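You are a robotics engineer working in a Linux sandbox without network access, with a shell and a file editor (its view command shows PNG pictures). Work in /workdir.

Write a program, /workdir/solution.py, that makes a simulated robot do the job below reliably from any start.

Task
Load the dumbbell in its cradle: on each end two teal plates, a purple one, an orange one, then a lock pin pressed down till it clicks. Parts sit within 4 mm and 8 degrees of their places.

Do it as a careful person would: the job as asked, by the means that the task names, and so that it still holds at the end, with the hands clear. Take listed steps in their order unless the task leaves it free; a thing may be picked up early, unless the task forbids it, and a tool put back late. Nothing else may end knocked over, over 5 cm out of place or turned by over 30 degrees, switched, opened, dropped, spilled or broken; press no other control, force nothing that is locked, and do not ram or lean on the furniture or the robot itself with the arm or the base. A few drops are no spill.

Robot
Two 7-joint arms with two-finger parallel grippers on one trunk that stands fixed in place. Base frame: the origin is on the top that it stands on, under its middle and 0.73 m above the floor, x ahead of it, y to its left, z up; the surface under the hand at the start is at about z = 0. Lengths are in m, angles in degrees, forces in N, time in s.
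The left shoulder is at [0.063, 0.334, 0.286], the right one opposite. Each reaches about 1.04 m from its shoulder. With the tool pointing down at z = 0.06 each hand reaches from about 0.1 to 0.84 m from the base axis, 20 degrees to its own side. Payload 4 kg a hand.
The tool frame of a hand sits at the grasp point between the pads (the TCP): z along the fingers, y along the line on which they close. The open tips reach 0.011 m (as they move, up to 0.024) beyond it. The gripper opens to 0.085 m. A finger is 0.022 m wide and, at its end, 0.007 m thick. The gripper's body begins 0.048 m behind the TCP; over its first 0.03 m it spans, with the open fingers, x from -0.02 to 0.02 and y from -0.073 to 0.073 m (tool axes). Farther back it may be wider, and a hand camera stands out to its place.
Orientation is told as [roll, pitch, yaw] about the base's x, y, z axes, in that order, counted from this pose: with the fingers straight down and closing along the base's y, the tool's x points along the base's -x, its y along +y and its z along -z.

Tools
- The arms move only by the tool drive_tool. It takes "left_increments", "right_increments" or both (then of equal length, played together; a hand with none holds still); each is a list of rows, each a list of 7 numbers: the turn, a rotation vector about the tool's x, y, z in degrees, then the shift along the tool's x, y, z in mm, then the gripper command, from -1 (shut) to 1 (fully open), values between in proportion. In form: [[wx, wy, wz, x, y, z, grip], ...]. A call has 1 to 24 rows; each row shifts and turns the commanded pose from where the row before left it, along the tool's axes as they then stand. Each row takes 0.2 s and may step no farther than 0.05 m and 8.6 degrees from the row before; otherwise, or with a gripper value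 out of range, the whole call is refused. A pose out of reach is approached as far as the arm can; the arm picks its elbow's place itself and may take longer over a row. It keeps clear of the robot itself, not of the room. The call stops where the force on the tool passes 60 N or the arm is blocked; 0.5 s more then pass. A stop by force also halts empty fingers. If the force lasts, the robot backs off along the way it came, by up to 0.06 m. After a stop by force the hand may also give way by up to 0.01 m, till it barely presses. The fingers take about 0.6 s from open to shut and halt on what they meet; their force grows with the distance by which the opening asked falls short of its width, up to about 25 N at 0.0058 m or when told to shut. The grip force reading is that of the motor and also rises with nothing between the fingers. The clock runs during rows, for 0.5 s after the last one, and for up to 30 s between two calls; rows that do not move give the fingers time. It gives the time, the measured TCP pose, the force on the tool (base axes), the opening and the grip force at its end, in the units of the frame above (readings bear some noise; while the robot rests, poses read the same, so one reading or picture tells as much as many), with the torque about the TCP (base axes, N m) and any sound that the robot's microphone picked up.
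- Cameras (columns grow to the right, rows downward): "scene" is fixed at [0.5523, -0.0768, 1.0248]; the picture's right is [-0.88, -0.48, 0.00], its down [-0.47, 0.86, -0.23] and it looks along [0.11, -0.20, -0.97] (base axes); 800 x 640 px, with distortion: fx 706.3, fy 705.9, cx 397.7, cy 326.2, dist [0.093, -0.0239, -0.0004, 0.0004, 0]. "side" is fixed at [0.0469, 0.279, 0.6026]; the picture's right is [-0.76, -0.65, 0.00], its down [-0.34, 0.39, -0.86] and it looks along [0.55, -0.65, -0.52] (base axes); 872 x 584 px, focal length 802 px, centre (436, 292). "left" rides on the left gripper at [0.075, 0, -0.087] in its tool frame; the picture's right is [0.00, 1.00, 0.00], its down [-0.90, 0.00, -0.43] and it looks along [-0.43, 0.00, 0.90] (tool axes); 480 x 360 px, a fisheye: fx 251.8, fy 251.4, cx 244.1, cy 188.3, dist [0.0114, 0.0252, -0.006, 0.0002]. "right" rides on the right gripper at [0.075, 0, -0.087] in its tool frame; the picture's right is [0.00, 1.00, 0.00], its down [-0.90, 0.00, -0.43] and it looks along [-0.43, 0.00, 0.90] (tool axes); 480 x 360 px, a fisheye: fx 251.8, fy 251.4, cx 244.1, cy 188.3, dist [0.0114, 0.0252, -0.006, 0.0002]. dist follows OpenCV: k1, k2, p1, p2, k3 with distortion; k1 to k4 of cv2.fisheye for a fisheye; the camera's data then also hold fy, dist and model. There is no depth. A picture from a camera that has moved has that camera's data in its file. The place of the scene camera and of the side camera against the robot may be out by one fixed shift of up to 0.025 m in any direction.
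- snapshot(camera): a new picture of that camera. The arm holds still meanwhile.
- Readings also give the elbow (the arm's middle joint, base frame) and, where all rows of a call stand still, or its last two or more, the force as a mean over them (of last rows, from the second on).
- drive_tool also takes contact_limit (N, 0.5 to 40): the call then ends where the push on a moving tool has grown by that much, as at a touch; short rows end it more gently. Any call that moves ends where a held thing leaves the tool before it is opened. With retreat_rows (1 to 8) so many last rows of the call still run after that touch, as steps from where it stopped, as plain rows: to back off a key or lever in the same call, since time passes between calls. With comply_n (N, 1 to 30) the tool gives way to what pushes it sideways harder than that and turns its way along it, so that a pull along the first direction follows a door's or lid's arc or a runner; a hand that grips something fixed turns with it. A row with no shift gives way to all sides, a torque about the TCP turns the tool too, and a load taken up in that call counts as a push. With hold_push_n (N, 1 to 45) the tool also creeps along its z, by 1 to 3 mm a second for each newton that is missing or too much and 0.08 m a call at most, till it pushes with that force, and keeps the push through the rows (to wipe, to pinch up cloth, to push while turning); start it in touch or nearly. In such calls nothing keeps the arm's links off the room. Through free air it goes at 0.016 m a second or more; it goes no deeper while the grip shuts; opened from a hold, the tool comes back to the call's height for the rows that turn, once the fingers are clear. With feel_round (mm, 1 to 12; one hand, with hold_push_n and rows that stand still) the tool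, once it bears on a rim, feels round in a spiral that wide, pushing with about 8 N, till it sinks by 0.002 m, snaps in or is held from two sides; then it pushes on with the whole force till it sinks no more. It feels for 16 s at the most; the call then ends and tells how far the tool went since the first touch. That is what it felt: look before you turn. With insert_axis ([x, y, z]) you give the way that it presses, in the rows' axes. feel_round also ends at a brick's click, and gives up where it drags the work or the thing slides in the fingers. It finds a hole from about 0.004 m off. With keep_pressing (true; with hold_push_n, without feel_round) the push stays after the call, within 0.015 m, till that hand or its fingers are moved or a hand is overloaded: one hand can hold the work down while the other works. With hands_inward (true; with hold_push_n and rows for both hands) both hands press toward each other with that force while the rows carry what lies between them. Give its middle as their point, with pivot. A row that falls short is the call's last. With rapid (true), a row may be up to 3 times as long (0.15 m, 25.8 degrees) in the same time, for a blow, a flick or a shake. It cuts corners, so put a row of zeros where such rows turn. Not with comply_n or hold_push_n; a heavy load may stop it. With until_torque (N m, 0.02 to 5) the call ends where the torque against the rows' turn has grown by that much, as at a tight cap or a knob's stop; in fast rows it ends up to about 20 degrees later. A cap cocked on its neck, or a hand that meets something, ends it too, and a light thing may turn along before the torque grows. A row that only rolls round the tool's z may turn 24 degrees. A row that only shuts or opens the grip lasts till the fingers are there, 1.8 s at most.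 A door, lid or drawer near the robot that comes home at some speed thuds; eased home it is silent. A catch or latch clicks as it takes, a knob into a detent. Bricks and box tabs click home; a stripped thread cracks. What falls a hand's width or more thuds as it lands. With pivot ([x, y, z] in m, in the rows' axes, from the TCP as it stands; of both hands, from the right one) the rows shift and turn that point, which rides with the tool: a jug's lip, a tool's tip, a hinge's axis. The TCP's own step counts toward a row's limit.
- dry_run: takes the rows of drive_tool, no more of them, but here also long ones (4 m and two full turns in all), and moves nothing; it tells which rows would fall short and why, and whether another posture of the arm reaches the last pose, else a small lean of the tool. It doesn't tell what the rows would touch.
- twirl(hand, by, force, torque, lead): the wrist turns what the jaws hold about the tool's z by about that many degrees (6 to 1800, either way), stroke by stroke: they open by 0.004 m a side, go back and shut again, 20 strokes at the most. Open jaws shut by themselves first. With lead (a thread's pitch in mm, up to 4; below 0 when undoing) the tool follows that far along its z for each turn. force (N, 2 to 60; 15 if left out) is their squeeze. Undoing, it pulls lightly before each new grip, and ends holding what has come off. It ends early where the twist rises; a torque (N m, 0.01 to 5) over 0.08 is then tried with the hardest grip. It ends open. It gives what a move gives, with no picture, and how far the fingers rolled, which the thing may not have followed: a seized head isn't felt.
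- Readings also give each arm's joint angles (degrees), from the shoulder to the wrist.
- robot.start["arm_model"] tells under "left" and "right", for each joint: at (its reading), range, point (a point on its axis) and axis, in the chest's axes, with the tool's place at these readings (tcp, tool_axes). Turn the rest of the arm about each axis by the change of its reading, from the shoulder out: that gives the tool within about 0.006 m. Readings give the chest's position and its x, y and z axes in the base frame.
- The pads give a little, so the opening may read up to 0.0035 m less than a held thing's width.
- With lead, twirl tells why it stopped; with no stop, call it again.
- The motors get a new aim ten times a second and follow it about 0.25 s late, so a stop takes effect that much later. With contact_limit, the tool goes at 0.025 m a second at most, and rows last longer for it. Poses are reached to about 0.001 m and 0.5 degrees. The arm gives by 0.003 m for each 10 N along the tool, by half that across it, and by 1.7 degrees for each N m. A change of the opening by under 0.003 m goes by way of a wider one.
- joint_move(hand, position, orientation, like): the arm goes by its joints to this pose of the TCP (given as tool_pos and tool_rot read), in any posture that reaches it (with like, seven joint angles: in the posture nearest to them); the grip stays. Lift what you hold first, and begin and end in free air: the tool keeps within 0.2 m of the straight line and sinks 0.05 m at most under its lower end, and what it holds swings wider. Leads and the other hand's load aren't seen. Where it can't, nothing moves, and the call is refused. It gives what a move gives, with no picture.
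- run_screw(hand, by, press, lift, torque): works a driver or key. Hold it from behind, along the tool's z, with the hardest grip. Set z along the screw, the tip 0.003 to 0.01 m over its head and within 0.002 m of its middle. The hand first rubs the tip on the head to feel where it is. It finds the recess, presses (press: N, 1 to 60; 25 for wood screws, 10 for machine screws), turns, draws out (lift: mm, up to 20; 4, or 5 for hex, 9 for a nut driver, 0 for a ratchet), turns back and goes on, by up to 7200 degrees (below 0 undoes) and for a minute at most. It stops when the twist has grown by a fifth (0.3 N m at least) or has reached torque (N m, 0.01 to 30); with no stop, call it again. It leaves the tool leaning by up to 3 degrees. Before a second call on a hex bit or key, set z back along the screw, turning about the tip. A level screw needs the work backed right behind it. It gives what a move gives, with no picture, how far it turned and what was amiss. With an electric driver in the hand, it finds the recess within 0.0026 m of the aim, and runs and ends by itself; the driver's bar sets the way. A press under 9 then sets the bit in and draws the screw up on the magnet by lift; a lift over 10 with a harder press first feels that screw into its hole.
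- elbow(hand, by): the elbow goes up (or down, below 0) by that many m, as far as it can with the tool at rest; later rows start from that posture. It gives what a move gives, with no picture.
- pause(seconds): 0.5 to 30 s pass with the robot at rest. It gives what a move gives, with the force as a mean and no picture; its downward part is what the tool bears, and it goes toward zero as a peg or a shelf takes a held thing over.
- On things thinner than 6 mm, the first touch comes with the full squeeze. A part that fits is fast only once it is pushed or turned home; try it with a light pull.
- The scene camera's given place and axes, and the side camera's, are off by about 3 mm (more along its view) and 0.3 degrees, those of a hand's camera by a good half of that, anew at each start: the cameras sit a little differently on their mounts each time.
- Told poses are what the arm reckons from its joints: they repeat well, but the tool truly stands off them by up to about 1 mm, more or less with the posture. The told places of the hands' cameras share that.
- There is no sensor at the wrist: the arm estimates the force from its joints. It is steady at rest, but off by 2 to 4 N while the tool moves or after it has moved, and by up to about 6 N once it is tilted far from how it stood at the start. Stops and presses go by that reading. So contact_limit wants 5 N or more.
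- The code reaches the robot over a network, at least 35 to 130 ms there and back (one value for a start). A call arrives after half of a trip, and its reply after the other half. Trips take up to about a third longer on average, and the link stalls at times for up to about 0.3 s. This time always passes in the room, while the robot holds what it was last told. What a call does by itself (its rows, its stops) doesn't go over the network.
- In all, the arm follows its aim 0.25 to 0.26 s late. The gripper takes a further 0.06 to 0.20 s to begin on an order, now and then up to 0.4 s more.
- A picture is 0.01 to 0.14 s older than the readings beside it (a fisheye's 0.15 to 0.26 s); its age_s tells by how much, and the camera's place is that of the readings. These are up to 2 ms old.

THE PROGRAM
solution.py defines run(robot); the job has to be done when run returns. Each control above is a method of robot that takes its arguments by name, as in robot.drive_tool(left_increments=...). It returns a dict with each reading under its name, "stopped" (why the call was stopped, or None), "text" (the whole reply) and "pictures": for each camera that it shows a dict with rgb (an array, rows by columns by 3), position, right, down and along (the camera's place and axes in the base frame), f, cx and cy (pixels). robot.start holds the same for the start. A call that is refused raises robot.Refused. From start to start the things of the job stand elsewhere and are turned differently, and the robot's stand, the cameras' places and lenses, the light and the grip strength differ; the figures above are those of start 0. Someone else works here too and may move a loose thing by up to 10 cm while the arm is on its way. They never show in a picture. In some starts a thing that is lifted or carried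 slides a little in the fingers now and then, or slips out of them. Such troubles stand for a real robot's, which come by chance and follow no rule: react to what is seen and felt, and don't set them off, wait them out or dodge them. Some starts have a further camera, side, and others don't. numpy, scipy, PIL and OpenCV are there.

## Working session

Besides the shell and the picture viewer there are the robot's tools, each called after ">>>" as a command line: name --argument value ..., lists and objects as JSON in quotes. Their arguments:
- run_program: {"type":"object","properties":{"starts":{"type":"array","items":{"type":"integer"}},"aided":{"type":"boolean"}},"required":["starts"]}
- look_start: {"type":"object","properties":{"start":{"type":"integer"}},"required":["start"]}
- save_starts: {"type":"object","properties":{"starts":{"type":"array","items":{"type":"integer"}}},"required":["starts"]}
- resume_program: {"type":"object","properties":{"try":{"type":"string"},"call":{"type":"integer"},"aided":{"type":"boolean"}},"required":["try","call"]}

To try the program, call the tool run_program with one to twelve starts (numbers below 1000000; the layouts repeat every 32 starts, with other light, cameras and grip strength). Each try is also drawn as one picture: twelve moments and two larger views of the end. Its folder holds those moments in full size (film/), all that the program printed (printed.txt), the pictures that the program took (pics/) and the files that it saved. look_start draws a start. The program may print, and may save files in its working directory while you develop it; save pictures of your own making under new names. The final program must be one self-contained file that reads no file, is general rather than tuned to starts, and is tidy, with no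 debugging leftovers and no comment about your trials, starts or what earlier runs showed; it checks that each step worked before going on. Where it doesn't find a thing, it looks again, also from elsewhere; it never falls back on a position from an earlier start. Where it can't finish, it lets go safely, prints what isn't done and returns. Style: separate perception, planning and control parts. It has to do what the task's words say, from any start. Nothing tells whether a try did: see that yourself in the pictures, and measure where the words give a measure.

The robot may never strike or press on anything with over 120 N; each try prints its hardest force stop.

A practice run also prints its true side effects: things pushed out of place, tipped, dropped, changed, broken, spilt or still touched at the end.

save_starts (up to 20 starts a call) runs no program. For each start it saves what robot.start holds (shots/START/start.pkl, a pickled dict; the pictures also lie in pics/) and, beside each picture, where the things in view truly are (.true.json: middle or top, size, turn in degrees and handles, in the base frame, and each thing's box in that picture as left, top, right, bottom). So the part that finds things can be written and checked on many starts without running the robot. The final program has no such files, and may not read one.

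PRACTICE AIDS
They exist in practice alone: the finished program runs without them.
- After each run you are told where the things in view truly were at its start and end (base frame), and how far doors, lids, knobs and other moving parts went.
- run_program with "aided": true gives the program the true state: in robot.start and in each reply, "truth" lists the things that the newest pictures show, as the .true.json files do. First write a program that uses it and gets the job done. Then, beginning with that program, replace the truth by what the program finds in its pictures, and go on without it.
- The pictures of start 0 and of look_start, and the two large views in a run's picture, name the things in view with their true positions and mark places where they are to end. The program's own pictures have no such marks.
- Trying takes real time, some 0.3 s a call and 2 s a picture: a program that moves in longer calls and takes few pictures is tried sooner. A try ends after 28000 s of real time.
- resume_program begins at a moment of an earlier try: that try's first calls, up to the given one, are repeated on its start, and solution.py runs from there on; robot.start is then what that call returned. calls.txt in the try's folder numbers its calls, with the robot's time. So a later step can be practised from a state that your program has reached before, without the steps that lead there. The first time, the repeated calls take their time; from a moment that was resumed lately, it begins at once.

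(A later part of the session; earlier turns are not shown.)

```bash
cd /workdir; cat src/45_scene.py src/47_dumbbell.py
```

```text
# ======================================================================================
# Perception, part 3: what is where on the bench
# ======================================================================================

# The things of the job in the order in which they are looked for: how many there are, and
# the least rating and the least agreement with the outline at which one counts as found.
KIT = {"cradle": (1, 0.6, 0.3), "rack": (2, 0.75, 0.3), "teal": (4, 0.4, 0.5), "purple": (2, 0.35, 0.5),
       "orange": (2, 0.3, 0.45), "bar": (1, 0.6, 0.33), "rest": (1, 0.4, 0.58), "pin": (2, 0.45, 0.5)}
LEAST_OUTLINE = 12
# How near to the cradle's middle the leaflet may stand, and from where on the hand keeps out in any case.
NEAREST_FOOT, FARTHEST_FOOT = pose(-42 * MM * Y), pose(-125 * MM * Y)


def darkness(views, others, centres, normals, step):
    """Summed over the views: how much darker each centre is than the surface a step to either side."""
    total = np.zeros(len(centres))
    for view in views:
        facing = np.clip(((unit(view.eye - centres) * normals).sum(1) - 0.3) / 0.4, 0, 1)
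        seen = view.sees(centres, [*others, *view.blockers])
        left, middle, right = (View.sample(view.map("light"), view.project(centres + side * step))
                               for side in (-1, 0, 1))
        total += seen * facing * (np.clip(np.minimum(left, right) - middle, -0.05, 0.6) - 0.04)
    return total


def hole_roll(bar, views, others):
    """The least turn about its axis that brings the bar's pin holes to where the views show them.

    None if they show no holes.
    """
    rolls = np.arange(-180, 180, 3.0)
    ups = np.array([turn(bar.axis, roll) @ bar.frame[:3, 2] for roll in rolls])
    dark = sum(darkness(views, others, bar.position + end * PIN_HOLE * bar.axis + SLEEVE_RADIUS * ups,
                        ups, 6 * MM * bar.axis) for end in ENDS)
    dark = ndimage.gaussian_filter1d(dark + np.roll(dark, len(rolls) // 2), 2, mode="wrap")
    return wrapped(rolls[dark.argmax()], 180) if dark.max() > 0.4 else None


def unevenness(bar, views, others):
    """How uneven the sides and the bottoms of the bar's blocks look.

    They are plain if the bar's frame is the right way up; if not, they show a chamfer or the lettering.
    """
    total = 0.0
    for view, end in itertools.product(views, ENDS):
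        xs, side, bottom = end * np.linspace(36, 46, 8), np.linspace(-4, 12, 9), np.linspace(-4, 4, 7)
        for normal, face in ((Y, lattice(xs, [14], side)), (-Y, lattice(xs, [-14], side)),
                             (-Z, lattice(xs, bottom, [-14]))):
            points = apply(bar.frame, face)
            facing = unit(view.eye - points.mean(0)) @ bar.frame[:3, :3] @ normal
            seen = view.sees(points, [*others, *view.blockers])
            if facing > 0.6 and seen.mean() > 0.7:
                light = View.sample(view.map("light"), view.project(points[seen]))
                total += np.minimum(np.abs(light - np.median(light)), 0.2).mean() - 0.04
    return total


def read_direction(rack, views):
    """Turns the rack's frame round if the hole in its block shows at the other end."""
    ends = apply(rack.frame, RACK_HOLE * [[1, 1, 1], [-1, 1, 1]])
    dark = darkness(views, [], ends, np.array([Z, Z]), 7 * MM * rack.frame[:3, 1])
    if dark[1] > dark[0] + 0.8:
        rack.frame = turned(rack.frame, Z, 180)


def shaft_contrast(pin, views, others):
    """Summed over the views: how well they show a grey strip that runs from the pin's head and ends at its tip."""
    points, total = apply(pin.frame, lattice((*range(11, 32, 2), 39, 42, 45), [0], [0])), 0.0
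    for view in views:
        towards = unit(view.eye - pin.position)
        strips = points[:, None] + np.outer((-5, 5, -1.5, 0, 1.5), MM * unit(np.cross(pin.axis, towards)))
        colours = View.sample(view.rgb, view.project(strips))
        light = np.log(colours.sum(-1) + 0.05)
        ridge = np.maximum(light[:, 2:].max(1) - light[:, :2].max(1), light[:, :2].min(1) - light[:, 2:].min(1))
        middle = colours[:, 2:].mean(1)
        strip = np.clip(ridge / 0.25, 0, 1) * (np.ptp(middle, axis=1) < 0.2 * middle.mean(1))
        strip *= view.sees(points + SHAFT_RADIUS * towards, [pin, *others, *view.blockers])
        total += max(strip[:-3].mean() - strip[-3:].mean() / 2, 0)
    return total


def reversed_pin(pin):
    return pin.at(pin.frame @ pose([0, 0, 0], turn(Z, 180)))


def points_backward(pin, views, others):
    """Whether the shaft shows on the other side of the head, whose outline is the same both ways."""
    return shaft_contrast(reversed_pin(pin), views, others) > shaft_contrast(pin, views, others) + 0.5


def leaflet_foot(view, cradle):
    """A line, in the cradle's frame, a little before the edge on which the bright leaflet stands."""
    lines = np.array([pose(y * MM * Y, turn(Z, yaw)) for y in range(-240, -62) for yaw in np.arange(-24, 24, 0.5)])
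    placed = cradle.frame @ lines
    points = lattice(range(-200, 101, 6), (-3, 3), [0]) @ placed[:, :3, :3].transpose(0, 2, 1) + placed[:, None, :3, 3]
    light = View.sample(view.map("light"), view.project(points))
    steps = np.clip(light[:, 0::2] - light[:, 1::2], -0.05, 0.1).mean(1)
    best = (steps + 0.1 * lines[:, 1, 3]).argmax()
    return lines[best] @ pose(12 * MM * Y) if steps[best] > 0.06 else NEAREST_FOOT


def pocket(rack, slot, colour):
    """The frame of a plate that stands in this slot of the rack."""
    return rack.frame @ pose([slot * MM, 0, RACK_FLOOR + PLATE_RADIUS[colour]])


def is_upright(pin):
    return angle_between(pin.axis, -Z) < 30


def lies_flat(thing):
    """Whether it is a plate with one face on the bench."""
    return (thing.kind in PLATE_RADIUS and abs(thing.axis[2]) > 0.995
            and thing.position[2] < PLATE_THICKNESS[thing.kind] / 2 + 2.5 * MM)


def mated(first, second):
    """Whether one of the two passes through the other, or lies in its notches."""
    pair = {"plate" if thing.kind in PLATE_RADIUS else thing.kind: thing for thing in (first, second)}
    if pair.keys() == {"rack", "pin"}:
        return (angle_between(pair["pin"].axis, -Z) < 20
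                and np.hypot(*(apply(pair["rack"].frame, RACK_HOLE) - pair["pin"].position)[:2]) < 7 * MM)
    return "bar" in pair and len(pair) == 2 and "rack" not in pair


def usual_leeway(thing, shift, angle):
    """The freedom of a thing whose height is known already."""
    if thing.kind in FURNITURE:
        return leeway([shift, shift, 0], [0, 0, angle])
    if lies_flat(thing):
        return leeway([shift, shift, 0], 0)
    if thing.kind == "bar":
        return leeway([shift, shift, 0.3], [0, 0.3, angle], axes_along(thing.axis))
    return leeway([shift, shift, 0.3], [1, 1, angle])


def displace(things, frame):
    """Moves the things as one, so that the first comes into the frame."""
    motion = frame @ np.linalg.inv(things[0].frame)
    for thing in things:
        thing.frame = motion @ thing.frame


class Scene:
    """The things found so far."""

    def __init__(self):
        self.things = []
        self.clicked = []               # the pins that were pressed home
        self.leaflet_foot = NEAREST_FOOT
        self.top_odds = {}              # for a bar: how much speaks for its frame being the right way up

    def of(self, *kinds):
        return [thing for thing in self.things if thing.kind in kinds]

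    def one(self, kind):
        return self.of(kind)[0]

    def without(self, *things):
        return [thing for thing in self.things if thing not in things]

    def forget(self, *things):
        self.things = self.without(*things)

    def missing(self):
        return [kind for kind, (count, _, _) in KIT.items() if len(self.of(kind)) < count]

    def backdrops(self, cradle):
        """The rooms behind the cradle that the hand keeps out of, cut back behind any part that has rolled there."""
        points = np.vstack([cradle.position, *(part.skin for part in self.of("pin", *PLATE_RADIUS))])
        for frame in (cradle.frame @ self.leaflet_foot, cradle.frame @ FARTHEST_FOOT):
            local = apply(inverse(frame), points)
            cut = -local[local @ (Y + BACKDROP_SLOPE * Z) < 0, 1].min(initial=0)
            yield Thing("backdrop", backdrop_shape(round(cut / MM)), frame)

    def confirm(self, thing, views, allowed=None, guesses=None, load=(), lenience=0.0):
        """Refits the thing, from its own frame or the best of some guesses; its load moves along.

        True if the views show it about there, False if they don't, None if it is out of their sight.
        """
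        allowed = usual_leeway(thing, 3, 4) if allowed is None else allowed
        others, found, least = self.without(thing), [], KIT[thing.kind][2] - lenience
        for frame in guesses or [thing.frame]:
            trial = thing.at(frame)
            fit([trial], views, [allowed], others)
            share, length = agreement(trial, views, others)
            if length >= LEAST_OUTLINE and share >= least:
                found.append(((share - 0.25) * length, trial.frame))
        if not found:
            share, length = agreement(thing, views, others)
            return None if length < LEAST_OUTLINE else bool(share >= least)
        displace([thing, *load], max(found, key=lambda entry: entry[0])[1])
        return not (thing.kind == "pin" and points_backward(thing, views, others))

    def confirm_held(self, thing, tool, views):
        """Refits a thing that is in the fingers, where it may have slid down or swung."""
        axes = axes_from(tool[:3, 1], Z)
        # A pin is too small to show its distance, and its head is dull in the shade of the fingers.
        sideways, lenience = (0.5, 0.25) if thing.kind == "pin" else (1.5, 0.15)
        guesses = [shifted(thing.frame, -slide * MM * axes[:, 1]) for slide in (0, 8, 16, 24)]
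        return self.confirm(thing, views, leeway([sideways, 6, 0.5], [0.5, 0.5, 5], axes), guesses, lenience=lenience)

    def examine_bar(self, views):
        """Refits the bar in all its freedoms. Returns whether it is clear by now where its top is."""
        bar = self.one("bar")
        others = self.without(bar)
        self.confirm(bar, views, leeway(4, [0, 3, 3], bar.frame[:3, :3]))
        roll = hole_roll(bar, views, others)
        if roll is None:
            return False
        bar.frame = turned(bar.frame, bar.axis, roll)
        both = [bar.at(turned(bar.frame, bar.axis, half)) for half in (0, 180)]
        for trial in both:
            fit([trial], views, [leeway(0.3, [10, 0, 0], trial.frame[:3, :3])], others, (4, 3, 2))
        odds = self.top_odds.get(bar, 0) + unevenness(both[1], views, others) - unevenness(both[0], views, others)
        odds += Dumbbell(self).top_odds_by_height()
        bar.frame, self.top_odds[bar] = both[int(odds < 0)].frame, abs(odds)
        return abs(odds) > 0.25

    def _overlaps(self, thing, depth=3.5 * MM):
        """Whether the thing would stand in the bench or in another thing."""
        points = thing.skin
        for other in self.without(thing):
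            distances = other.distances(points, MM)
            deep = (distances < -depth).any()
            wide = thing.kind != "pin" and (distances < -MM).sum() > len(points) / 12
            if (deep or wide) and not mated(thing, other):
                return True
            if other.kind == thing.kind and np.linalg.norm(other.position - thing.position) < 8 * MM:
                return True
        return points[:, 2].min() < -depth

    def _floats(self, thing):
        """Whether nothing would bear the thing. That is known only once all that could bear it is found."""
        if set(self.missing()) - {thing.kind, "pin"}:
            return False
        return all(other.clearance(thing.skin, 6 * MM) > 5 * MM for other in (BENCH, *self.things))

    def _likely_places(self, kind):
        """Frames in which a thing of this kind would be at home."""
        racks, ends = self.of("rack"), list(itertools.product(self.of("bar"), ENDS))
        if kind == "pin":
            mouths = [apply(rack.frame, RACK_HOLE) for rack in racks]
            mouths += [apply(bar.frame, pin_mouth(end)) + rise * Z for bar, end in ends for rise in PIN_RISES]
            return [pose(mouth + PIN_HEAD / 2 * Z, axes_along(-Z)) for mouth in mouths]
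        if kind in PLATE_RADIUS:
            return ([pocket(rack, slot, kind) for rack in racks for slot in RACK_SLOTS]
                    + [bar.frame @ pose([end * along, 0, -PLATE_SAG]) for bar, end in ends
                       for along in np.arange(plate_place(0), BAR_END, 6 * MM)])
        if kind == "bar":
            return [shifted(cradle.frame, SEAT_HEIGHT * Z) for cradle in self.of("cradle")]
        return []

    def _fitted(self, kind, frame, views, at_home):
        """The thing fitted from this frame on, and how well it agrees with the views."""
        thing = make(kind, frame)
        if at_home or kind in FURNITURE:
            allowed = usual_leeway(thing, 4, 4)
        else:
            allowed = leeway(5, [0, 4, 4], frame[:3, :3]) if kind == "bar" else leeway(5, 12)
        fit([thing], views, [allowed], self.things)
        if kind == "pin" and points_backward(thing, views, self.things):
            thing = reversed_pin(thing)
            fit([thing], views, [allowed], self.things)
        if lies_flat(thing):
            thing.frame = pose(np.r_[thing.position[:2], PLATE_THICKNESS[kind] / 2], axes_along(Z))
            fit([thing], views, [usual_leeway(thing, 3, 0)], self.things)
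        if kind == "rack":
            read_direction(thing, views)
        if kind == "cradle" and thing.axis[0] < 0:
            thing.frame = turned(thing.frame, Z, 180)
        share, length = agreement(thing, views, self.things)
        possible = length >= LEAST_OUTLINE and not self._overlaps(thing) and not self._floats(thing)
        return thing, share * possible, (share - 0.5) * length if possible else -np.inf

    def _pin_variants(self, frame, search):
        """The same head with its shaft pointing in the likeliest directions."""
        frames = np.array([pose(frame[:3, 3], axes) for axes in attitudes((0, 30, -90, 90), 360, 15)])
        chosen = []
        for variant in frames[np.argsort(-search.rate("pin", frames))]:
            if (len(chosen) < 6 and all(angle_between(variant[:3, 0], other[:3, 0]) > 35 for other in chosen)
                    and not self._overlaps(make("pin", variant), 7 * MM)):
                chosen.append(variant)
        return chosen or [frame]

    def _find(self, kind, views, search):
        count, least_rating, least_share = KIT[kind]
        for postures in (None, *POSTURES[kind]):
            wanted, at_home = count - len(self.of(kind)), postures is None
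            if not wanted:
                return
            if at_home:
                offers = [(frame, search.rate(kind, frame[None])[0]) for frame in self._likely_places(kind)]
            else:
                offers = [(frame, rating) for frame, rating in search.candidates(kind, postures, 12)
                          if kind == "pin" or not self._overlaps(make(kind, frame), 7 * MM)][:wanted + 3]
            found = []
            for frame, rating in offers:
                if rating >= least_rating:
                    frames = self._pin_variants(frame, search) if kind == "pin" and not at_home else [frame]
                    thing, share, _ = max((self._fitted(kind, variant, views, at_home) for variant in frames),
                                          key=lambda result: result[2])
                    found.append((share + rating / 2, share, thing))
            for _, share, thing in sorted(found, key=lambda entry: -entry[0]):
                if len(self.of(kind)) < count and share >= least_share and not self._overlaps(thing):
                    self.things.append(thing)
                    search.add(thing)

    def calibrate(self, views):
        """Corrects the camera's place by the things whose heights are known."""
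        known = self.of("cradle", "rack") + [plate for plate in self.of(*PLATE_RADIUS) if self.rack_of(plate)]
        fit(known, views, [usual_leeway(thing, 3, 2) for thing in known], self.things, (5, 3, 2), leeway(2, 0.2))

    def rack_of(self, thing):
        """The rack in whose pocket or block the thing stands, if any."""
        for rack in self.of("rack") if thing.kind in ("pin", *PLATE_RADIUS) else ():
            homes = ([apply(rack.frame, RACK_HOLE) + PIN_HEAD / 2 * Z] if thing.kind == "pin" else
                     [pocket(rack, slot, thing.kind)[:3, 3] for slot in RACK_SLOTS])
            if np.linalg.norm(homes - thing.position, axis=1).min() < 8 * MM:
                return rack
        return None

    def riders(self, rack):
        """The plates and pins that the rack carries."""
        return [thing for thing in self.of("pin", *PLATE_RADIUS)
                if (np.abs(apply(inverse(rack.frame), thing.position)) < rack.shape.high)[:2].all()]

    def update(self, views, low, high):
        """Drops the things that the views contradict, and looks for the missing ones in an area."""
        first = not self.things
        gone, fixed = [], self.of("cradle")
        if self.of("bar") and (dumbbell := Dumbbell(self)).seated:
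            fixed += [dumbbell.bar, *dumbbell.parts()]
            gone += dumbbell.refit(views, dumbbell.outer_parts())
        gone += [thing for thing in self.without(*fixed) if self.confirm(thing, views) is False]
        self.forget(*gone)
        if not self.missing():
            return
        search = Search(views, low, high)
        for thing in self.things:
            search.add(thing)
        for kind in KIT:
            self._find(kind, views, search)
            if first and self.things and kind in ("cradle", "teal", "orange"):
                self.calibrate(views)
class Dumbbell:
    """How far the dumbbell is put together, read from the scene."""

    def __init__(self, scene):
        self.scene, self.cradle, self.bar = scene, scene.one("cradle"), scene.one("bar")
        self.offset = apply(inverse(self.cradle.frame), self.bar.position) - SEAT_HEIGHT * Z
        self.roll = angle_between(self.bar.frame[:3, 2], Z)
        self.in_cradle = (np.abs(self.offset) < 12 * MM).all() and abs(self.bar.axis @ self.cradle.axis) > 0.99
        self.seated = self.in_cradle and self.roll < 8 and (np.abs(self.offset) < 3.5 * MM).all()

    def top_odds_by_height(self):
        """The notches take the bar only with its top up; upside down it stays high on them."""
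        if not self.in_cradle or abs(wrapped(self.roll, 180)) > 10 or 3 * MM < self.offset[2] < 6.5 * MM:
            return 0
        return 10 if (self.offset[2] < 5 * MM) == (self.roll < 90) else -10

    def _local(self, thing):
        return apply(inverse(self.bar.frame), thing.position)

    def plates(self, end):
        """The plates on this end, from the collar outwards."""
        places = {plate: self._local(plate) * [end, 1, 1] for plate in self.scene.of(*PLATE_RADIUS)}
        return sorted((plate for plate, (x, y, z) in places.items() if 0 < x < BAR_END and np.hypot(y, z) < 8 * MM),
                      key=lambda plate: places[plate][0])

    def next_kind(self):
        """What has to be put in its place next."""
        return (*LOADING_ORDER, "pin", "pin")[min(len(self.plates(end)) for end in ENDS)] if self.seated else "bar"

    def in_order(self, end):
        colours = tuple(plate.kind for plate in self.plates(end))
        return colours == LOADING_ORDER[:len(colours)]

    def looseness(self, end):
        """How far the outermost plate stands off its place."""
        plates = self.plates(end)
        return end * self._local(plates[-1])[0] - plate_place(len(plates) - 1) if plates else 0.0

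    def is_tight(self, end):
        holds_pin_up = self.pin(end) and self.pin_rise(end) > 12 * MM
        return self.looseness(end) < (0.8 if holds_pin_up else 2) * MM

    def _pin_offset(self, pin, end):
        return self._local(pin) - pin_mouth(end) - PIN_HEAD / 2 * Z

    def pin(self, end):
        """The pin that stands in this end's hole, if any."""
        return next((pin for pin in self.scene.of("pin") if is_upright(pin)
                     and (np.abs(self._pin_offset(pin, end)) < [5 * MM, 5 * MM, PIN_SHAFT]).all()), None)

    def pin_rise(self, end):
        return self._pin_offset(self.pin(end), end)[2]

    def is_locked(self, end):
        return self.pin(end) in self.scene.clicked and self.pin_rise(end) < 2.5 * MM

    def parts(self):
        return [part for end in ENDS for part in (*self.plates(end), self.pin(end)) if part]

    def square_up(self):
        """Gives a seated bar the pose that the notches leave it, and centres the notches on it."""
        if self.seated:
            self.cradle.frame = self.cradle.frame @ pose([0, self.offset[1], 0])
            if self.bar.axis @ self.cradle.axis < 0:
                self.bar.frame = turned(self.bar.frame, Z, 180)
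            displace([self.bar, *self.parts()], self._seat())

    def _seat(self):
        seat = self.cradle.frame @ pose([self.offset[0], 0, SEAT_HEIGHT])
        return seat if seat[:3, 0] @ self.bar.axis > 0 else turned(seat, Z, 180)

    def outer_parts(self):
        """The parts that show well: the pins, and the last plate on each end."""
        return [part for end in ENDS for part in (*self.plates(end)[-1:], self.pin(end)) if part]

    def refit(self, views, parts):
        """Refits the seated bar and some parts on it. Returns those that the views contradict."""
        axes = self.bar.frame[:3, :3]
        verdicts = [self.scene.confirm(self.bar, views, leeway([1.5, 0.4, 0], 0, axes), [self._seat()], self.parts())]
        for part in parts:
            along = self._local(part)[0]
            if part.kind == "pin":
                guesses = [pose(pin_mouth(np.sign(along)) + (PIN_HEAD / 2 + rise) * Z, axes_along(-Z))
                           for rise in PIN_RISES]
                allowed = leeway([0.2, 0.2, 1], [1, 1, 0], axes)
            else:
                guesses, allowed = [pose([along, 0, -PLATE_SAG])], leeway([2, 0.1, 0], [0, 0.5, 0.5], axes)
            verdicts.append(self.scene.confirm(part, views, allowed, [self.bar.frame @ guess for guess in guesses]))
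        return [thing for thing, verdict in zip([self.bar, *parts], verdicts) if verdict is False]
```

```bash
cd /workdir; cat src/50_reach.py src/52_grasps.py
```

```text
# ======================================================================================
# Planning, part 1: what the arm can reach
# ======================================================================================

DOWN = np.diag([-1.0, 1.0, -1.0])
FULL_OPENING = 0.085
CAMERA_PLACE = np.array([0.075, 0.0, -0.087])
CAMERA_SIGHT = unit([-0.43, 0.0, 0.90])


def downward(yaw, lean=(0, 0, 0)):
    """Tool axes: fingers down at this yaw, then leant by a rotation vector (degrees)."""
    return Rotation.from_rotvec(lean, degrees=True).as_matrix() @ turn(Z, yaw) @ DOWN


def lean_of(tool):
    return angle_between(-Z, tool[..., :3, 2])


def viewpoint(target, axes, distance):
    """The tool pose from which the hand's camera has the target in the middle of its picture."""
    return pose(target - axes @ (CAMERA_PLACE + distance * CAMERA_SIGHT), axes)


class Reach:
    """The arm as a shoulder, an elbow that is up and a wrist."""

    def __init__(self, start, hand):
        model = start["arm_model"][hand]
        chest = pose(start["chest position"], np.array(start["chest axes"]).T)
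        joints = apply(chest, model["point"])
        self.shoulder = np.r_[joints[0, :2], joints[1, 2]]
        self.upper = np.linalg.norm(joints[3] - joints[1])
        self.fore = np.linalg.norm(joints[5] - joints[3])
        self.hand = np.linalg.norm(apply(chest, model["tcp"]) - joints[5])
        self.limits = np.abs(model["range"]).max(1)
        self.longest = self.upper + self.fore - 9 * MM

    def span(self, tool):
        """From the shoulder to the wrist."""
        return tool[..., :3, 3] - self.hand * tool[..., :3, 2] - self.shoulder

    def effort(self, tools):
        """How awkward each pose is: about 0 with the fingers down at middle range, infinite out of reach."""
        span = self.span(tools)
        length, outward = np.linalg.norm(span, axis=-1, keepdims=True), unit(span)
        cosine = np.clip((self.upper ** 2 + length ** 2 - self.fore ** 2) / (2 * self.upper * length), -1, 1)
        upper = self.upper * (cosine * outward + np.sqrt(1 - cosine ** 2) * unit(Z - outward[..., 2:] * outward))
        fore, fingers, length = span - upper, tools[..., :3, 2], length[..., 0]
        roll = np.maximum(*(angle_between(np.cross(a, b), tools[..., :3, 1]) for a, b in ((fingers, fore), (span, Z))))
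        allowed = ((length < self.longest) & (angle_between(upper, fore) < self.limits[3] - 8)
                   & (angle_between(fore, fingers) < self.limits[5] - 4) & (roll < self.limits[6] - 30))
        effort = ((lean_of(tools) / 25) ** 2 + (np.maximum(length - self.longest + 0.04, 0) / 0.02) ** 2
                  + np.maximum(0.35 - length, 0) / 0.03 + (roll / 130) ** 8 - 0.2 * tools[..., 1, 0])
        return np.where(allowed, effort, np.inf)

    def allows(self, tools):
        return np.isfinite(self.effort(np.asarray(tools))).all()

    def within(self, tool, most=40):
        """The pose, leant as little as it takes to bring it into reach."""
        if self.allows(tool):
            return tool
        span = self.span(tool)
        way = np.sign(np.linalg.norm(span) - 0.7 * self.longest)
        leant = np.array([turned(tool, np.cross(span, Z), way * lean) for lean in range(most + 1)])
        return leant[np.isfinite(self.effort(leant)).argmax()]

    def backed(self, tool, distance):
        """The pose drawn back along the fingers."""
        return self.within(shifted(tool, -distance * tool[:3, 2]))

    def _lean_and_yaw(self, tool):
        """The inverse of `downward`, with the yaw counted within the last joint's range."""
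        lean = unit(np.cross(-Z, tool[:3, 2])) * lean_of(tool)
        level = Rotation.from_rotvec(-lean, degrees=True).as_matrix() @ tool[:3, :3] @ DOWN
        middle = bearing(self.span(tool)) + 180
        return lean, middle + wrapped(bearing(level[:, 0]) - middle)

    def path(self, waypoints, step, swing=8.0):
        """Poses along straight lines, close enough to be rows; the wrist never rolls past its end."""
        poses = []
        for start, end in zip(waypoints, waypoints[1:]):
            (lean0, yaw0), (lean1, yaw1) = self._lean_and_yaw(start), self._lean_and_yaw(end)
            if abs(wrapped(yaw1 - yaw0)) < 20:
                yaw1 = yaw0 + wrapped(yaw1 - yaw0)
            shift = end[:3, 3] - start[:3, 3]
            angle = abs(yaw1 - yaw0) + np.linalg.norm(lean1 - lean0)
            count = int(np.ceil(max(np.linalg.norm(shift) / step, angle / swing, 1e-9)))
            poses += [pose(start[:3, 3] + share * shift,
                           downward(yaw0 + share * (yaw1 - yaw0), lean0 + share * (lean1 - lean0)))
                      for share in np.arange(1, count + 1) / count]
        return poses
# ======================================================================================
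# Planning, part 2: how things are gripped and where they go
# ======================================================================================

FINGER_HALF_WIDTH = 11 * MM
RELEASE_PLAY = 7 * MM
BORE_DIPS = (6 * MM, 4.5 * MM)          # deeper in a bore, the slanted edges of a pad wedge the plate off it


@dataclasses.dataclass(eq=False)
class Grasp:
    stance: np.ndarray                  # the tool in the thing's frame as it lies
    hold: np.ndarray                    # the same once the pads have closed
    width: float
    opening: float
    cost: float

    def holding(self, thing, tool):
        """The grasp for the thing as it now sits in the tool."""
        hold = inverse(thing.frame) @ tool
        return dataclasses.replace(self, stance=hold, hold=hold)


def pinches(thing, centre, closing, approach, width, seats, cost=0.0, settled=None):
    """Grasps whose pads close along one direction while the fingers point along another.

    A seat is: how far (mm) the pads' middle stands beside the centre, how far their tips reach
    past it, and a cost. `settled` is the frame into which the closing pads tip the thing.
    """
    settled = thing.frame if settled is None else settled
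    for (side, depth, seat_cost), flip in itertools.product(seats, (1, -1)):
        axes = axes_from(approach, flip * closing)
        tool = pose(centre + axes @ [flip * side * MM, 0, depth * MM - finger_reach(width)], axes)
        stance, hold = inverse(thing.frame) @ tool, inverse(settled) @ tool
        swing = 2 * np.linalg.norm(stance[:3, 3] - hold[:3, 3])
        for play, play_cost in ((15 * MM, 0), (9 * MM, 1)):
            yield Grasp(stance, hold, width, min(width + play + swing, FULL_OPENING), cost + seat_cost + play_cost)


def corner_pinches(thing, centre, closing, lean, width, places, up=Z):
    """Grasps from above, leant about the closing direction, that bring a corner of the pads low.

    A place is: how far (mm) that corner lies under the centre, how far ahead of it, and a cost.
    """
    up = unit(up - (up @ closing) * closing)
    sine, cosine = np.sin(np.radians(lean)), np.cos(np.radians(lean))
    corner = np.sign(lean) * FINGER_HALF_WIDTH / MM
    seats = [(dip * sine - corner - ahead * cosine, dip * cosine + ahead * sine, cost) for dip, ahead, cost in places]
    return pinches(thing, centre, closing, sine * np.cross(closing, up) - cosine * up, width, seats)


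def face_grasps(plate):
    """By the faces, clear of the bore.

    The pads straighten a plate that leans a little, which frees it in its pocket, or tip it to reach it.
    """
    radius, lean = PLATE_RADIUS[plate.kind], 90 - angle_between(plate.axis, Z)
    straightening = lean if abs(lean) < 14 else 0
    seats = [(0, -14.5, 0)] + [(0, overlap - radius / MM, 4) for overlap in (17, 11) if radius / MM - overlap > 17]
    for tip in (0, -5, 5):
        settled = turned(plate.frame, np.cross(Z, plate.axis), straightening + tip, plate.position - radius * Z)
        axis = settled[:3, 0]
        for spin in range(-50, 51, 10):
            yield from pinches(plate, settled[:3, 3], axis, turn(axis, spin) @ -axes_along(axis)[:, 2],
                               PLATE_THICKNESS[plate.kind], seats, abs(tip) / 2, settled)


def rim_grasps(plate):
    """Across the rim."""
    radius, half = PLATE_RADIUS[plate.kind], PLATE_THICKNESS[plate.kind] / MM / 2
    flat = abs(plate.axis[2]) > 0.95
    places = [(half - 2.7, 0, 9), (half - 1.4, 0, 8)] if flat else [(9, 0, 8)]
    for spin, lean in itertools.product(range(0, 360, 15 if flat else 180), (0, 25, 35, 45)):
        closing = turn(plate.axis, spin) @ axes_along(plate.axis)[:, 1]
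        yield from corner_pinches(plate, plate.position, closing, lean, 2 * radius, places)


def bore_grasps(plate):
    """From the rim to the bore, into which one finger dips a corner."""
    radius, half = PLATE_RADIUS[plate.kind], PLATE_THICKNESS[plate.kind] / 2
    for dip, spin, lean in itertools.product(BORE_DIPS, range(0, 360, 15), (-45, 45)):
        inner = np.sqrt(BORE_RADIUS ** 2 - dip ** 2)
        closing = turn(plate.axis, spin) @ axes_along(plate.axis)[:, 1]
        yield from corner_pinches(plate, plate.position + (radius + inner) / 2 * closing, closing, lean,
                                  radius - inner, [((dip - half) / MM, 0, 12)], plate.axis * plate.axis[2])


def plate_grasps(plate):
    if abs(plate.axis[2]) < 0.85:
        yield from face_grasps(plate)
    if abs(plate.axis[2]) > 0.5:
        yield from bore_grasps(plate)
    if 2 * PLATE_RADIUS[plate.kind] < FULL_OPENING:
        yield from rim_grasps(plate)


def bar_grasps(bar):
    """By the handle, from any side of it, or else by one of the square blocks."""
    seats = [(side, depth, cost + abs(side) / 9) for side in (0, -9, 9, -18, 18)
             for depth, cost in ((16, 0), (11, 0.5), (7.5, 1.5), (5, 3))]
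    for spin in range(-65, 66, 5):
        _, across, up = (turn(bar.axis, spin) @ axes_along(bar.axis)).T
        yield from pinches(bar, bar.position, across, -up, 2 * HANDLE_RADIUS, seats)
    for along, quarter in itertools.product((-35, 35, -38, 38), range(4)):
        _, across, up = (turn(bar.axis, 90 * quarter) @ bar.frame[:3, :3]).T
        if up[2] > 0.8:
            yield from pinches(bar, bar.position + along * MM * bar.axis, across, -up, BAR_BLOCK, [(0, 9, 6)])


def upright_pin_grasps(pin):
    """By its head."""
    seats = [(side, depth, cost) for side in (-4.5, 4.5) for depth, cost in ((11, 0), (5.5, 0.5))]
    for yaw, lean in itertools.product(range(0, 180, 15), (0, -7, 7, -15, 15)):
        closing = turn(pin.axis, yaw) @ pin.frame[:3, 1]
        yield from pinches(pin, pin.position, closing, turn(closing, lean) @ pin.axis, 2 * PIN_RADIUS, seats)


def inverted_pin_grasps(pin):
    """By its shaft, aslant, so that it can be laid down."""
    for yaw in range(0, 360, 15):
        closing = turn(pin.axis, yaw) @ pin.frame[:3, 1]
        yield from pinches(pin, pin.position + 24 * MM * pin.axis, closing, turn(closing, 40) @ -pin.axis,
                           2 * SHAFT_RADIUS, [(side, 4, 0) for side in (-6.5, 6.5)])


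def lying_pin_grasps(pin):
    """Lengthwise, or by its head with the corners of the pads."""
    for middle, width, depth, cost in ((PIN_SHAFT / 2, PIN_HEAD + PIN_SHAFT, 6, 2), (0, PIN_HEAD, -4, 5)):
        for spin in (0, -20, 20, -40, 40, -55, 55):
            approach = turn(pin.axis, spin) @ -axes_along(pin.axis)[:, 2]
            yield from pinches(pin, pin.position + middle * pin.axis, pin.axis, approach, width,
                               [(side, depth, cost + abs(side) / 5 + abs(spin) / 10) for side in (0, -5, 5, -8, 8)])
    for roll, lean in itertools.product((0, -15, 15, -30, 30), (-50, -30, -15, 0, 15, 30, 40, 50, 60)):
        closing = turn(pin.axis, roll) @ axes_along(pin.axis)[:, 1]
        places = [(dip, ahead, 6 - dip + abs(ahead) / 3 + abs(roll) / 15) for dip in (6, 3.5) for ahead in (0, -4, 4)]
        yield from corner_pinches(pin, pin.position, closing, lean, 2 * PIN_RADIUS, places)


def pin_grasps(pin):
    if is_upright(pin):
        return upright_pin_grasps(pin)
    return inverted_pin_grasps(pin) if angle_between(pin.axis, Z) < 30 else lying_pin_grasps(pin)


def rack_grasps(rack):
    """By the block at its end."""
    for lean in (0, -15, 15, -30, 30):
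        yield from pinches(rack, apply(rack.frame, RACK_HOLE) - 12 * MM * Z, rack.frame[:3, 1],
                           turn(rack.frame[:3, 1], lean) @ -Z, RACK_BLOCK, [(0, 9, 0), (0, 3, 1)])


def grasps_for(thing):
    return {"bar": bar_grasps, "pin": pin_grasps, "rack": rack_grasps}.get(thing.kind, plate_grasps)(thing)


def rough_grasps_for(thing):
    """A pin's head from any side. That will do to drag the pin, but leaves unknown how it sits."""
    if thing.kind == "pin":
        for yaw, lean in itertools.product(range(0, 360, 15), (0, 20, 35, 50, 60)):
            places = [(dip, ahead, 12 - dip - ahead / 3) for dip in (5, 1) for ahead in (0, -4)]
            yield from corner_pinches(thing, thing.position, heading(yaw), lean, 2 * PIN_RADIUS + 2 * MM, places)


@dataclasses.dataclass(eq=False)
class Berth:
    """Where a thing goes."""

    host: Thing
    seats: list                         # the frames that will do, in the host's frame
    inward: np.ndarray                  # the way in, in the host's frame
    lead: float                         # how far before its seat the thing is lined up
    slack: float                        # how far short of its seat the hand may plan to let go
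    grace: float = MM                   # how much shorter still will do if the way in is blocked
    force: float = 8                    # the push at which it counts as blocked
    pace: float = 3 * MM                # the length of a row on the way in

    def frame(self, seat, short=0.0):
        return self.host.frame @ shifted(seat, -short * self.inward)

    def nudged(self, seat, hold, nudge):
        """The seat moved across the way in (mm): first as a thing can shift between the pads, then crosswise."""
        first = np.cross((seat @ hold)[:3, 1], self.inward)
        first = unit(first) if np.linalg.norm(first) > 0.5 else Z
        return shifted(seat, (nudge[0] * first + nudge[1] * np.cross(first, self.inward)) * MM)

    def resting(self, seat, short):
        """Where a thing comes to rest that is let go short of its seat."""
        if self.host.kind != "bar":
            return self.frame(seat)
        return shifted(self.frame(seat, short), -PLATE_SAG * abs(self.inward[0]) * Z)


def spun(position, directions, step):
    """Frames at a position with x along each direction, at all spins about it."""
    return [pose(position, turn(direction, spin) @ axes_along(direction))
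            for direction in directions for spin in range(0, 360, step)]


def cradle_berth(cradle, rolls=(0,)):
    """The cradle's notches. A bar that is rolled sits higher in them."""
    rise = 7 * MM if any(rolls) else 0
    seats = [pose((SEAT_HEIGHT + rise) * Z, turn(Z, yaw) @ turn(X, roll)) for yaw in (0, 180) for roll in rolls]
    return Berth(cradle, seats, -Z, 28 * MM, 10 * MM - rise / 2)


def sleeve_berth(bar, end, index):
    """A plate's place. Its bore has the play to go on a little askew, which lets the hand reach farther."""
    middle, thickness = plate_place(index), PLATE_THICKNESS[LOADING_ORDER[index]]
    room = BAR_END - middle
    directions = [side * turn(Y, tilt) @ X for tilt in ((0, -3.5) if end > 0 else (0,)) for side in (1, -1)]
    return Berth(bar, spun(end * middle * X, directions, 10), -end * X,
                 room + thickness / 2 + 9 * MM, min(room - thickness / 2 - 3 * MM, 28 * MM), force=15)


def hole_berth(bar, end):
    """Short of the catch: a push on that would rock the bar and shake the plates loose."""
    rise = 10 * MM
    return Berth(bar, spun(pin_mouth(end) + (PIN_HEAD / 2 + rise) * Z, [-Z], 15), -Z,
                 PIN_SHAFT - rise + 8 * MM, 3 * MM, grace=8 * MM, pace=1.2 * MM)


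def block_berth(rack):
    return Berth(rack, spun(RACK_HOLE + PIN_HEAD / 2 * Z, [-Z], 15), -Z,
                 PIN_SHAFT + 8 * MM, 15 * MM, grace=3 * MM, force=6, pace=MM)


def bench_berth(seats):
    return Berth(BENCH, seats, -Z, 25 * MM, 4 * MM)
```

```bash
cd /workdir; cat src/54_planner.py
```

```text
# ======================================================================================
# Planning, part 3: motions that keep clear of everything
# ======================================================================================

Placement = namedtuple("Placement", "berth seat short")
Transfer = namedtuple("Transfer", "thing grasp placement")
Haul = namedtuple("Haul", "thing grasp goal")
Poke = namedtuple("Poke", "thing start end")
# A push from start to end, which should take the thing to its home. The arm gives, so it is aimed beyond.
Stroke = namedtuple("Stroke", "thing home opening start end overruns force")

HOVER, RETREAT, LIFT, HEADROOM = 70 * MM, 60 * MM, 30 * MM, 12 * MM
TRAVEL_MARGIN = 16 * MM
END_ZONE, END_MARGIN = 60 * MM, 6 * MM      # where a carry begins and ends, the things have just been seen
SLIDE_ROOM = 12 * MM                # under a carried thing, which may slide down in the fingers
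STEEPEST_LEAN = 66
STRADDLE_OPENING, POKE_GAP = 28 * MM, 3 * MM
SHOVE_OVERRUN, SHOVE_FORCE = 2 * MM, 18
PRESS_OVERRUNS, PRESS_FORCE = np.arange(3, 16, 3) * MM, 35


@functools.lru_cache(maxsize=None)
def hand_skin(gap_mm):
    return np.vstack([gripper_shape(gap_mm).skin, WRIST.skin])


def corners_between(start, end):
    """Places for a bend in the way between two places, the shortest ways first."""
    low, high = np.minimum(start, end) - (40 * MM, 0), np.maximum(start, end) + (40 * MM, 0)
    corners = np.array(list(itertools.product(*np.linspace(low, high, 5).T)))
    lengths = np.linalg.norm(corners - start, axis=1) + np.linalg.norm(corners - end, axis=1)
    return list(corners[np.argsort(lengths)])


class Planner:
    """Plans among a set of things. Close work keeps the margin; chance varies the choices."""

    def __init__(self, reach, things, margin, chance=lambda: 0.0):
        self.reach, self.things, self.margin, self.chance = reach, list(things), margin, chance
        self.obstacles = {obstacle: obstacle.bounds for obstacle in (BENCH, *self.things)}
        self.grasps = functools.lru_cache(None)(lambda thing: list(grasps_for(thing)))
        self.rough_grasps = functools.lru_cache(None)(lambda thing: list(rough_grasps_for(thing)))
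        self.can_grip = functools.lru_cache(None)(self._can_grip)

    def supposing(self, gone=(), added=()):
        things = [thing for thing in self.things if thing not in gone]
        return Planner(self.reach, [*things, *added], self.margin, self.chance)

    def _touched(self, points, margin, ignored=()):
        """The obstacles that come nearer to the points than the margin."""
        coordinates = np.ascontiguousarray(points.T)
        for obstacle, (low, high) in self.obstacles.items():
            if obstacle not in ignored:
                near = np.ones(len(points), bool)
                for values, least, most in zip(coordinates, low - margin, high + margin):
                    near &= (values > least) & (values < most)
                if near.any() and obstacle.clearance(points[near], margin + MM) < margin:
                    yield obstacle

    def _sweeps(self, skin, frames, margin, ignored=()):
        """Whether the points keep the margin in all the frames. A few of them are tried first."""
        batches = itertools.chain([np.vstack([apply(frame, skin[::17]) for frame in frames])],
                                  (apply(frame, skin) for frame in frames))
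        return not any(any(self._touched(points, margin, ignored)) for points in batches)

    def _passes(self, opening, *waypoints, ignored=()):
        """Whether the hand can go straight from pose to pose in close work."""
        tools = [waypoints[0], *self.reach.path(waypoints, 10 * MM)]
        clear = self._sweeps(hand_skin(round(opening / MM)), tools, self.margin, ignored)
        return clear and self.reach.allows(waypoints)

    def _crossing(self, ends, corner):
        """Poses from one end to the other: straight, or by way of a corner."""
        if corner is not None:
            straight = self.reach.path(ends, 20 * MM)
            before, after = (np.linalg.norm(corner - tool[:3, 3]) for tool in ends)
            bend = straight[int(before / (before + after) * (len(straight) - 1))]
            ends = [ends[0], pose(corner, bend[:3, :3]), ends[1]]
        return [ends[0], *map(self.reach.within, self.reach.path(ends, 40 * MM))]

    def _is_roomy(self, across, skin, load):
        """Whether the hand, and the load that it may have, keep their margins on the way across."""
        tools = np.array([across[0], *self.reach.path(across, 14 * MM if load else 20 * MM)])
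        distances = np.linalg.norm(tools[:, None, :3, 3] - tools[[0, -1], :3, 3], axis=-1)
        at_ends = distances.min(1) < END_ZONE
        end_margin = np.clip(distances.max() / 2, MM, END_MARGIN if load else TRAVEL_MARGIN)
        return all(self._sweeps(skin, frames, margin)
                   and (load is None or self._sweeps(load.skin, pose(-SLIDE_ROOM * Z) @ frames, margin))
                   for frames, margin in ((tools[~at_ends], TRAVEL_MARGIN), (tools[at_ends], end_margin))
                   if len(frames))

    def route(self, start, end, opening, load=None, corners=()):
        """Waypoints up, across and down, as low as is safe.

        The load is a thing in the tool frame. By one of the corners (x, y), the way may lead round obstacles.
        """
        skin = hand_skin(round(opening / MM))
        skin = skin if load is None else np.vstack([skin, load.skin])
        beside = [list(self._touched(apply(tool, skin), MM)) for tool in (start, end)]
        lowest = (min if corners else max)(start[2, 3], end[2, 3])
        for height in np.arange(lowest, 0.42, 8 * MM if corners else 15 * MM):
            ends = [self.reach.within(shifted(tool, max(height - tool[2, 3], 0) * Z)) for tool in (start, end)]
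            legs = [self.reach.path(leg, 10 * MM) for leg in zip((start, end), ends)]
            for corner in (None, *(np.r_[corner, height] for corner in corners)):
                across = self._crossing(ends, corner)
                if self.reach.allows(across[1:]) and self._is_roomy(across, skin, load):
                    clear = all(self._sweeps(skin, leg, MM, near) for leg, near in zip(legs, beside))
                    return [*across, end] if clear else None
        return None

    def _can_grip(self, thing, grasp):
        tool = thing.frame @ grasp.stance
        return (self._passes(grasp.width, tool, ignored=[thing]) and self._passes(grasp.opening, tool)
                and self._passes(grasp.opening, tool, self.reach.backed(tool, HOVER)))

    def is_grippable(self, thing):
        return any(self.can_grip(thing, grasp) for grasp in self.grasps(thing))

    def _is_vacant(self, thing, berth, seat):
        """Whether the thing itself can slide into the seat."""
        frames = [berth.frame(seat, short) for short in np.arange(3 * MM, berth.lead + 5 * MM, 5 * MM)]
        others = [obstacle for obstacle in self.obstacles if obstacle.kind in ("backdrop", berth.host.kind)]
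        return self._sweeps(thing.shape.skin, frames, 0, [thing, *others])

    def placement(self, thing, grasp, berth, seat):
        """How far the hand can take the thing into the seat and still let go; None if not far enough."""
        def tool(short):
            return berth.frame(seat, short) @ grasp.hold

        opening = min(grasp.width + RELEASE_PLAY, FULL_OPENING)
        if not self._passes(grasp.width, tool(berth.slack), tool(berth.lead), ignored=[thing]):
            return None
        for short in np.arange(0, berth.slack + MM / 2, MM):
            if self._passes(opening, tool(short), ignored=[thing]):
                clear = self._passes(opening, tool(short), self.reach.backed(tool(short), RETREAT), ignored=[thing])
                return Placement(berth, seat, short) if clear else None
        return None

    def transfer(self, thing, berth, held=None):
        """The easiest way to take the thing to the berth, or None. It may be held in some grasp already."""
        if not (self._is_vacant(thing, berth, berth.seats[0]) and (held or self.is_grippable(thing))):
            return None
        grasps = [held] if held else self.grasps(thing)
        stances, holds = np.array([(grasp.stance, grasp.hold) for grasp in grasps]).swapaxes(0, 1)
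        places = berth.host.frame @ np.array(berth.seats) @ holds[:, None]
        lined_up = pose(-berth.lead * berth.host.frame[:3, :3] @ berth.inward) @ places
        costs = self.reach.effort(thing.frame @ stances) + [grasp.cost + self.chance() for grasp in grasps]
        costs = costs[:, None] + np.maximum(self.reach.effort(places), self.reach.effort(lined_up))
        costs[lean_of(places) > STEEPEST_LEAN] = np.inf
        while np.isfinite(costs.min()):
            chosen, seat = np.unravel_index(costs.argmin(), costs.shape)
            grasp = grasps[chosen]
            if not (held or self.can_grip(thing, grasp)):
                costs[chosen] = np.inf
                continue
            placement = self.placement(thing, grasp, berth, berth.seats[seat])
            if placement and self.carry(thing, grasp, thing.frame @ grasp.stance, placement):
                return Transfer(thing, grasp, placement)
            costs[(np.abs(places - places[chosen, seat]) < [0.03, 0.03, 0.03, 3 * MM]).all((2, 3))] = np.inf
        return None

    def carry(self, thing, grasp, start, placement, low=False):
        """The route of a held thing to a little above where it is lined up.

        A low route goes round things rather than over them, so that what slips does not fall far.
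        """
        berth = placement.berth
        end = self.reach.within(shifted(berth.frame(placement.seat, berth.lead) @ grasp.hold, HEADROOM * Z))
        corners = corners_between(start[:2, 3], end[:2, 3]) if low else ()
        return self.supposing([thing]).route(start, end, grasp.width, thing.at(inverse(grasp.hold)), corners)

    def slides(self, things, shift):
        """Whether the things can slide that far together. They may graze what they stand on or lie against."""
        points = np.vstack([thing.skin for thing in things])
        grazed = list(self._touched(points, self.margin + MM, things))
        frames = [pose(share * shift) for share in np.linspace(0, 1, 13)[1:]]
        return (self._sweeps(points, frames, self.margin, [*things, *grazed])
                and self._sweeps(points + 2 * MM * Z, frames, -1.5 * MM, things))

    def haul(self, thing, riders, shift):
        """Slides a gripped thing, with what stands in it."""
        grasps = [grasp for grasp in (*self.grasps(thing), *self.rough_grasps(thing)) if self.can_grip(thing, grasp)]
        for grasp in sorted(grasps, key=lambda grasp: grasp.cost + self.reach.effort(thing.frame @ grasp.stance)):
            start = thing.frame @ grasp.stance
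            end = shifted(start, shift)
            if self._passes(grasp.opening, start, end, self.reach.backed(end, RETREAT), ignored=[thing, *riders]):
                return Haul(thing, grasp, shifted(thing.frame, shift))
        return None

    def poke(self, thing, shift):
        """Pushes a loose part along with the tips of the shut fingers."""
        way, fingers, points = unit(shift), gripper_shape(0).skin, thing.skin
        behind = -((points - thing.position) @ way)[np.abs((points - thing.position) @ np.cross(Z, way)) < 12 * MM].min()
        starts = []
        for yaw, lean, height in itertools.product(range(0, 360, 30), range(-60, 61, 15), (5, 9, 13, 30)):
            axes = turn(Z, yaw) @ turn(Y, lean) @ DOWN
            tool = pose(np.r_[thing.position[:2], points[:, 2].min() + height * MM] - finger_reach(0) * axes[:, 2], axes)
            hand = apply(tool, fingers)
            hand = hand[hand[:, 2] < points[:, 2].max() - 3 * MM]
            if len(hand):
                starts.append(shifted(tool, -(((hand - thing.position) @ way).max() + behind + POKE_GAP) * way))
        strokes = [(start, shifted(start, shift + POKE_GAP * way)) for start in starts if self._passes(0, start)]
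        stroke = self._clearest(strokes, 0, [thing])
        return stroke and Poke(thing, *stroke)

    def _clearest(self, pairs, opening, ignored):
        """The easiest of some straight strokes that the hand can make."""
        for start, end in sorted(pairs, key=lambda pair: self.reach.effort(pair[0]) + self.chance()):
            if (self._passes(opening, start, end, ignored=ignored)
                    and self._passes(opening, start, self.reach.backed(start, HOVER), ignored=ignored)
                    and self._passes(opening, end, self.reach.backed(end, RETREAT), ignored=ignored)):
                return start, end
        return None

    def shove(self, dumbbell, end):
        """Pushes the plates of one end home with the sides of the fingers, astride the sleeve.

        A bar that stands out to this end is pushed on till it is in the middle of the cradle.
        """
        bar, plates = dumbbell.bar, dumbbell.plates(end)
        home, loose = plate_place(len(plates) - 1), dumbbell.looseness(end)
        behind = PLATE_THICKNESS[plates[-1].kind] / 2 + FINGER_HALF_WIDTH
        pairs = []
        for spin, flip in itertools.product(range(-40, 41, 10), (1, -1)):
            axes = turn(X, spin) @ axes_from(-Z, flip * Y)
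            astride = pose(axes @ [0, 0, 7 * MM - finger_reach(STRADDLE_OPENING)], axes)
            start, stop = (bar.frame @ shifted(astride, end * (middle + behind) * X)
                           for middle in (home + max(loose, 0) + 9 * MM, home))
            pairs.append((self.reach.within(start, 4), stop))
        stroke = self._clearest(pairs, STRADDLE_OPENING, plates)
        overrun = SHOVE_OVERRUN + np.clip(end * dumbbell.offset[0], 0, 3 * MM)
        return stroke and Stroke(plates[-1], shifted(plates[-1].frame, -end * loose * bar.axis), STRADDLE_OPENING,
                                 *stroke, [overrun], SHOVE_FORCE)

    def pull_off(self, dumbbell, end):
        """Draws the outermost plate off the sleeve. Left near the sleeve's end, its weight tips the bar."""
        plate = dumbbell.plates(end)[-1]
        outward = unit((plate.position - dumbbell.bar.position) * [1, 1, 0])
        along = np.linalg.norm(plate.position - dumbbell.bar.position)
        return self.haul(plate, [], (BAR_END + 30 * MM - along) * outward)

    def press(self, dumbbell, end):
        """Presses a pin down with the tips of the shut fingers, clear of the plates."""
        bar, pin, rise = dumbbell.bar, dumbbell.pin(end), dumbbell.pin_rise(end)
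        top = pin_mouth(end) + PIN_HEAD * Z + end * 4.5 * MM * X
        pairs = []
        for spin, flip in itertools.product((0, -8, 8, -16, 16), (1, -1)):
            axes = turn(X, spin) @ axes_from(-Z, flip * Y)
            pairs.append([bar.frame @ pose(top + above * Z - finger_reach(0) * axes[:, 2], axes)
                          for above in (max(rise, 5 * MM) + 8 * MM, 0)])
        stroke = self._clearest(pairs, 0.0, [pin])
        return stroke and Stroke(pin, shifted(pin.frame, -rise * Z), 0.0, *stroke, PRESS_OVERRUNS, PRESS_FORCE)

    def vantage(self, target, yaw, slant, distance):
        """A clear pose from which the camera looks at the target, slanted towards its own side."""
        for less, farther in itertools.product((0, 8, 16, 24), (0, 0.04, 0.08)):
            axes = downward(yaw)
            axes = turn(axes[:, 1], angle_between(Z, CAMERA_SIGHT) - slant + less) @ axes
            for lean in range(0, 45, 5):
                outward = turn(np.cross(target - self.reach.shoulder, Z), lean)
                tool = viewpoint(target, outward @ axes, distance + farther)
                if self.reach.allows(tool):
                    if self._sweeps(hand_skin(round(FULL_OPENING / MM)), [tool], TRAVEL_MARGIN):
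                        return tool
                    break
        return None
```

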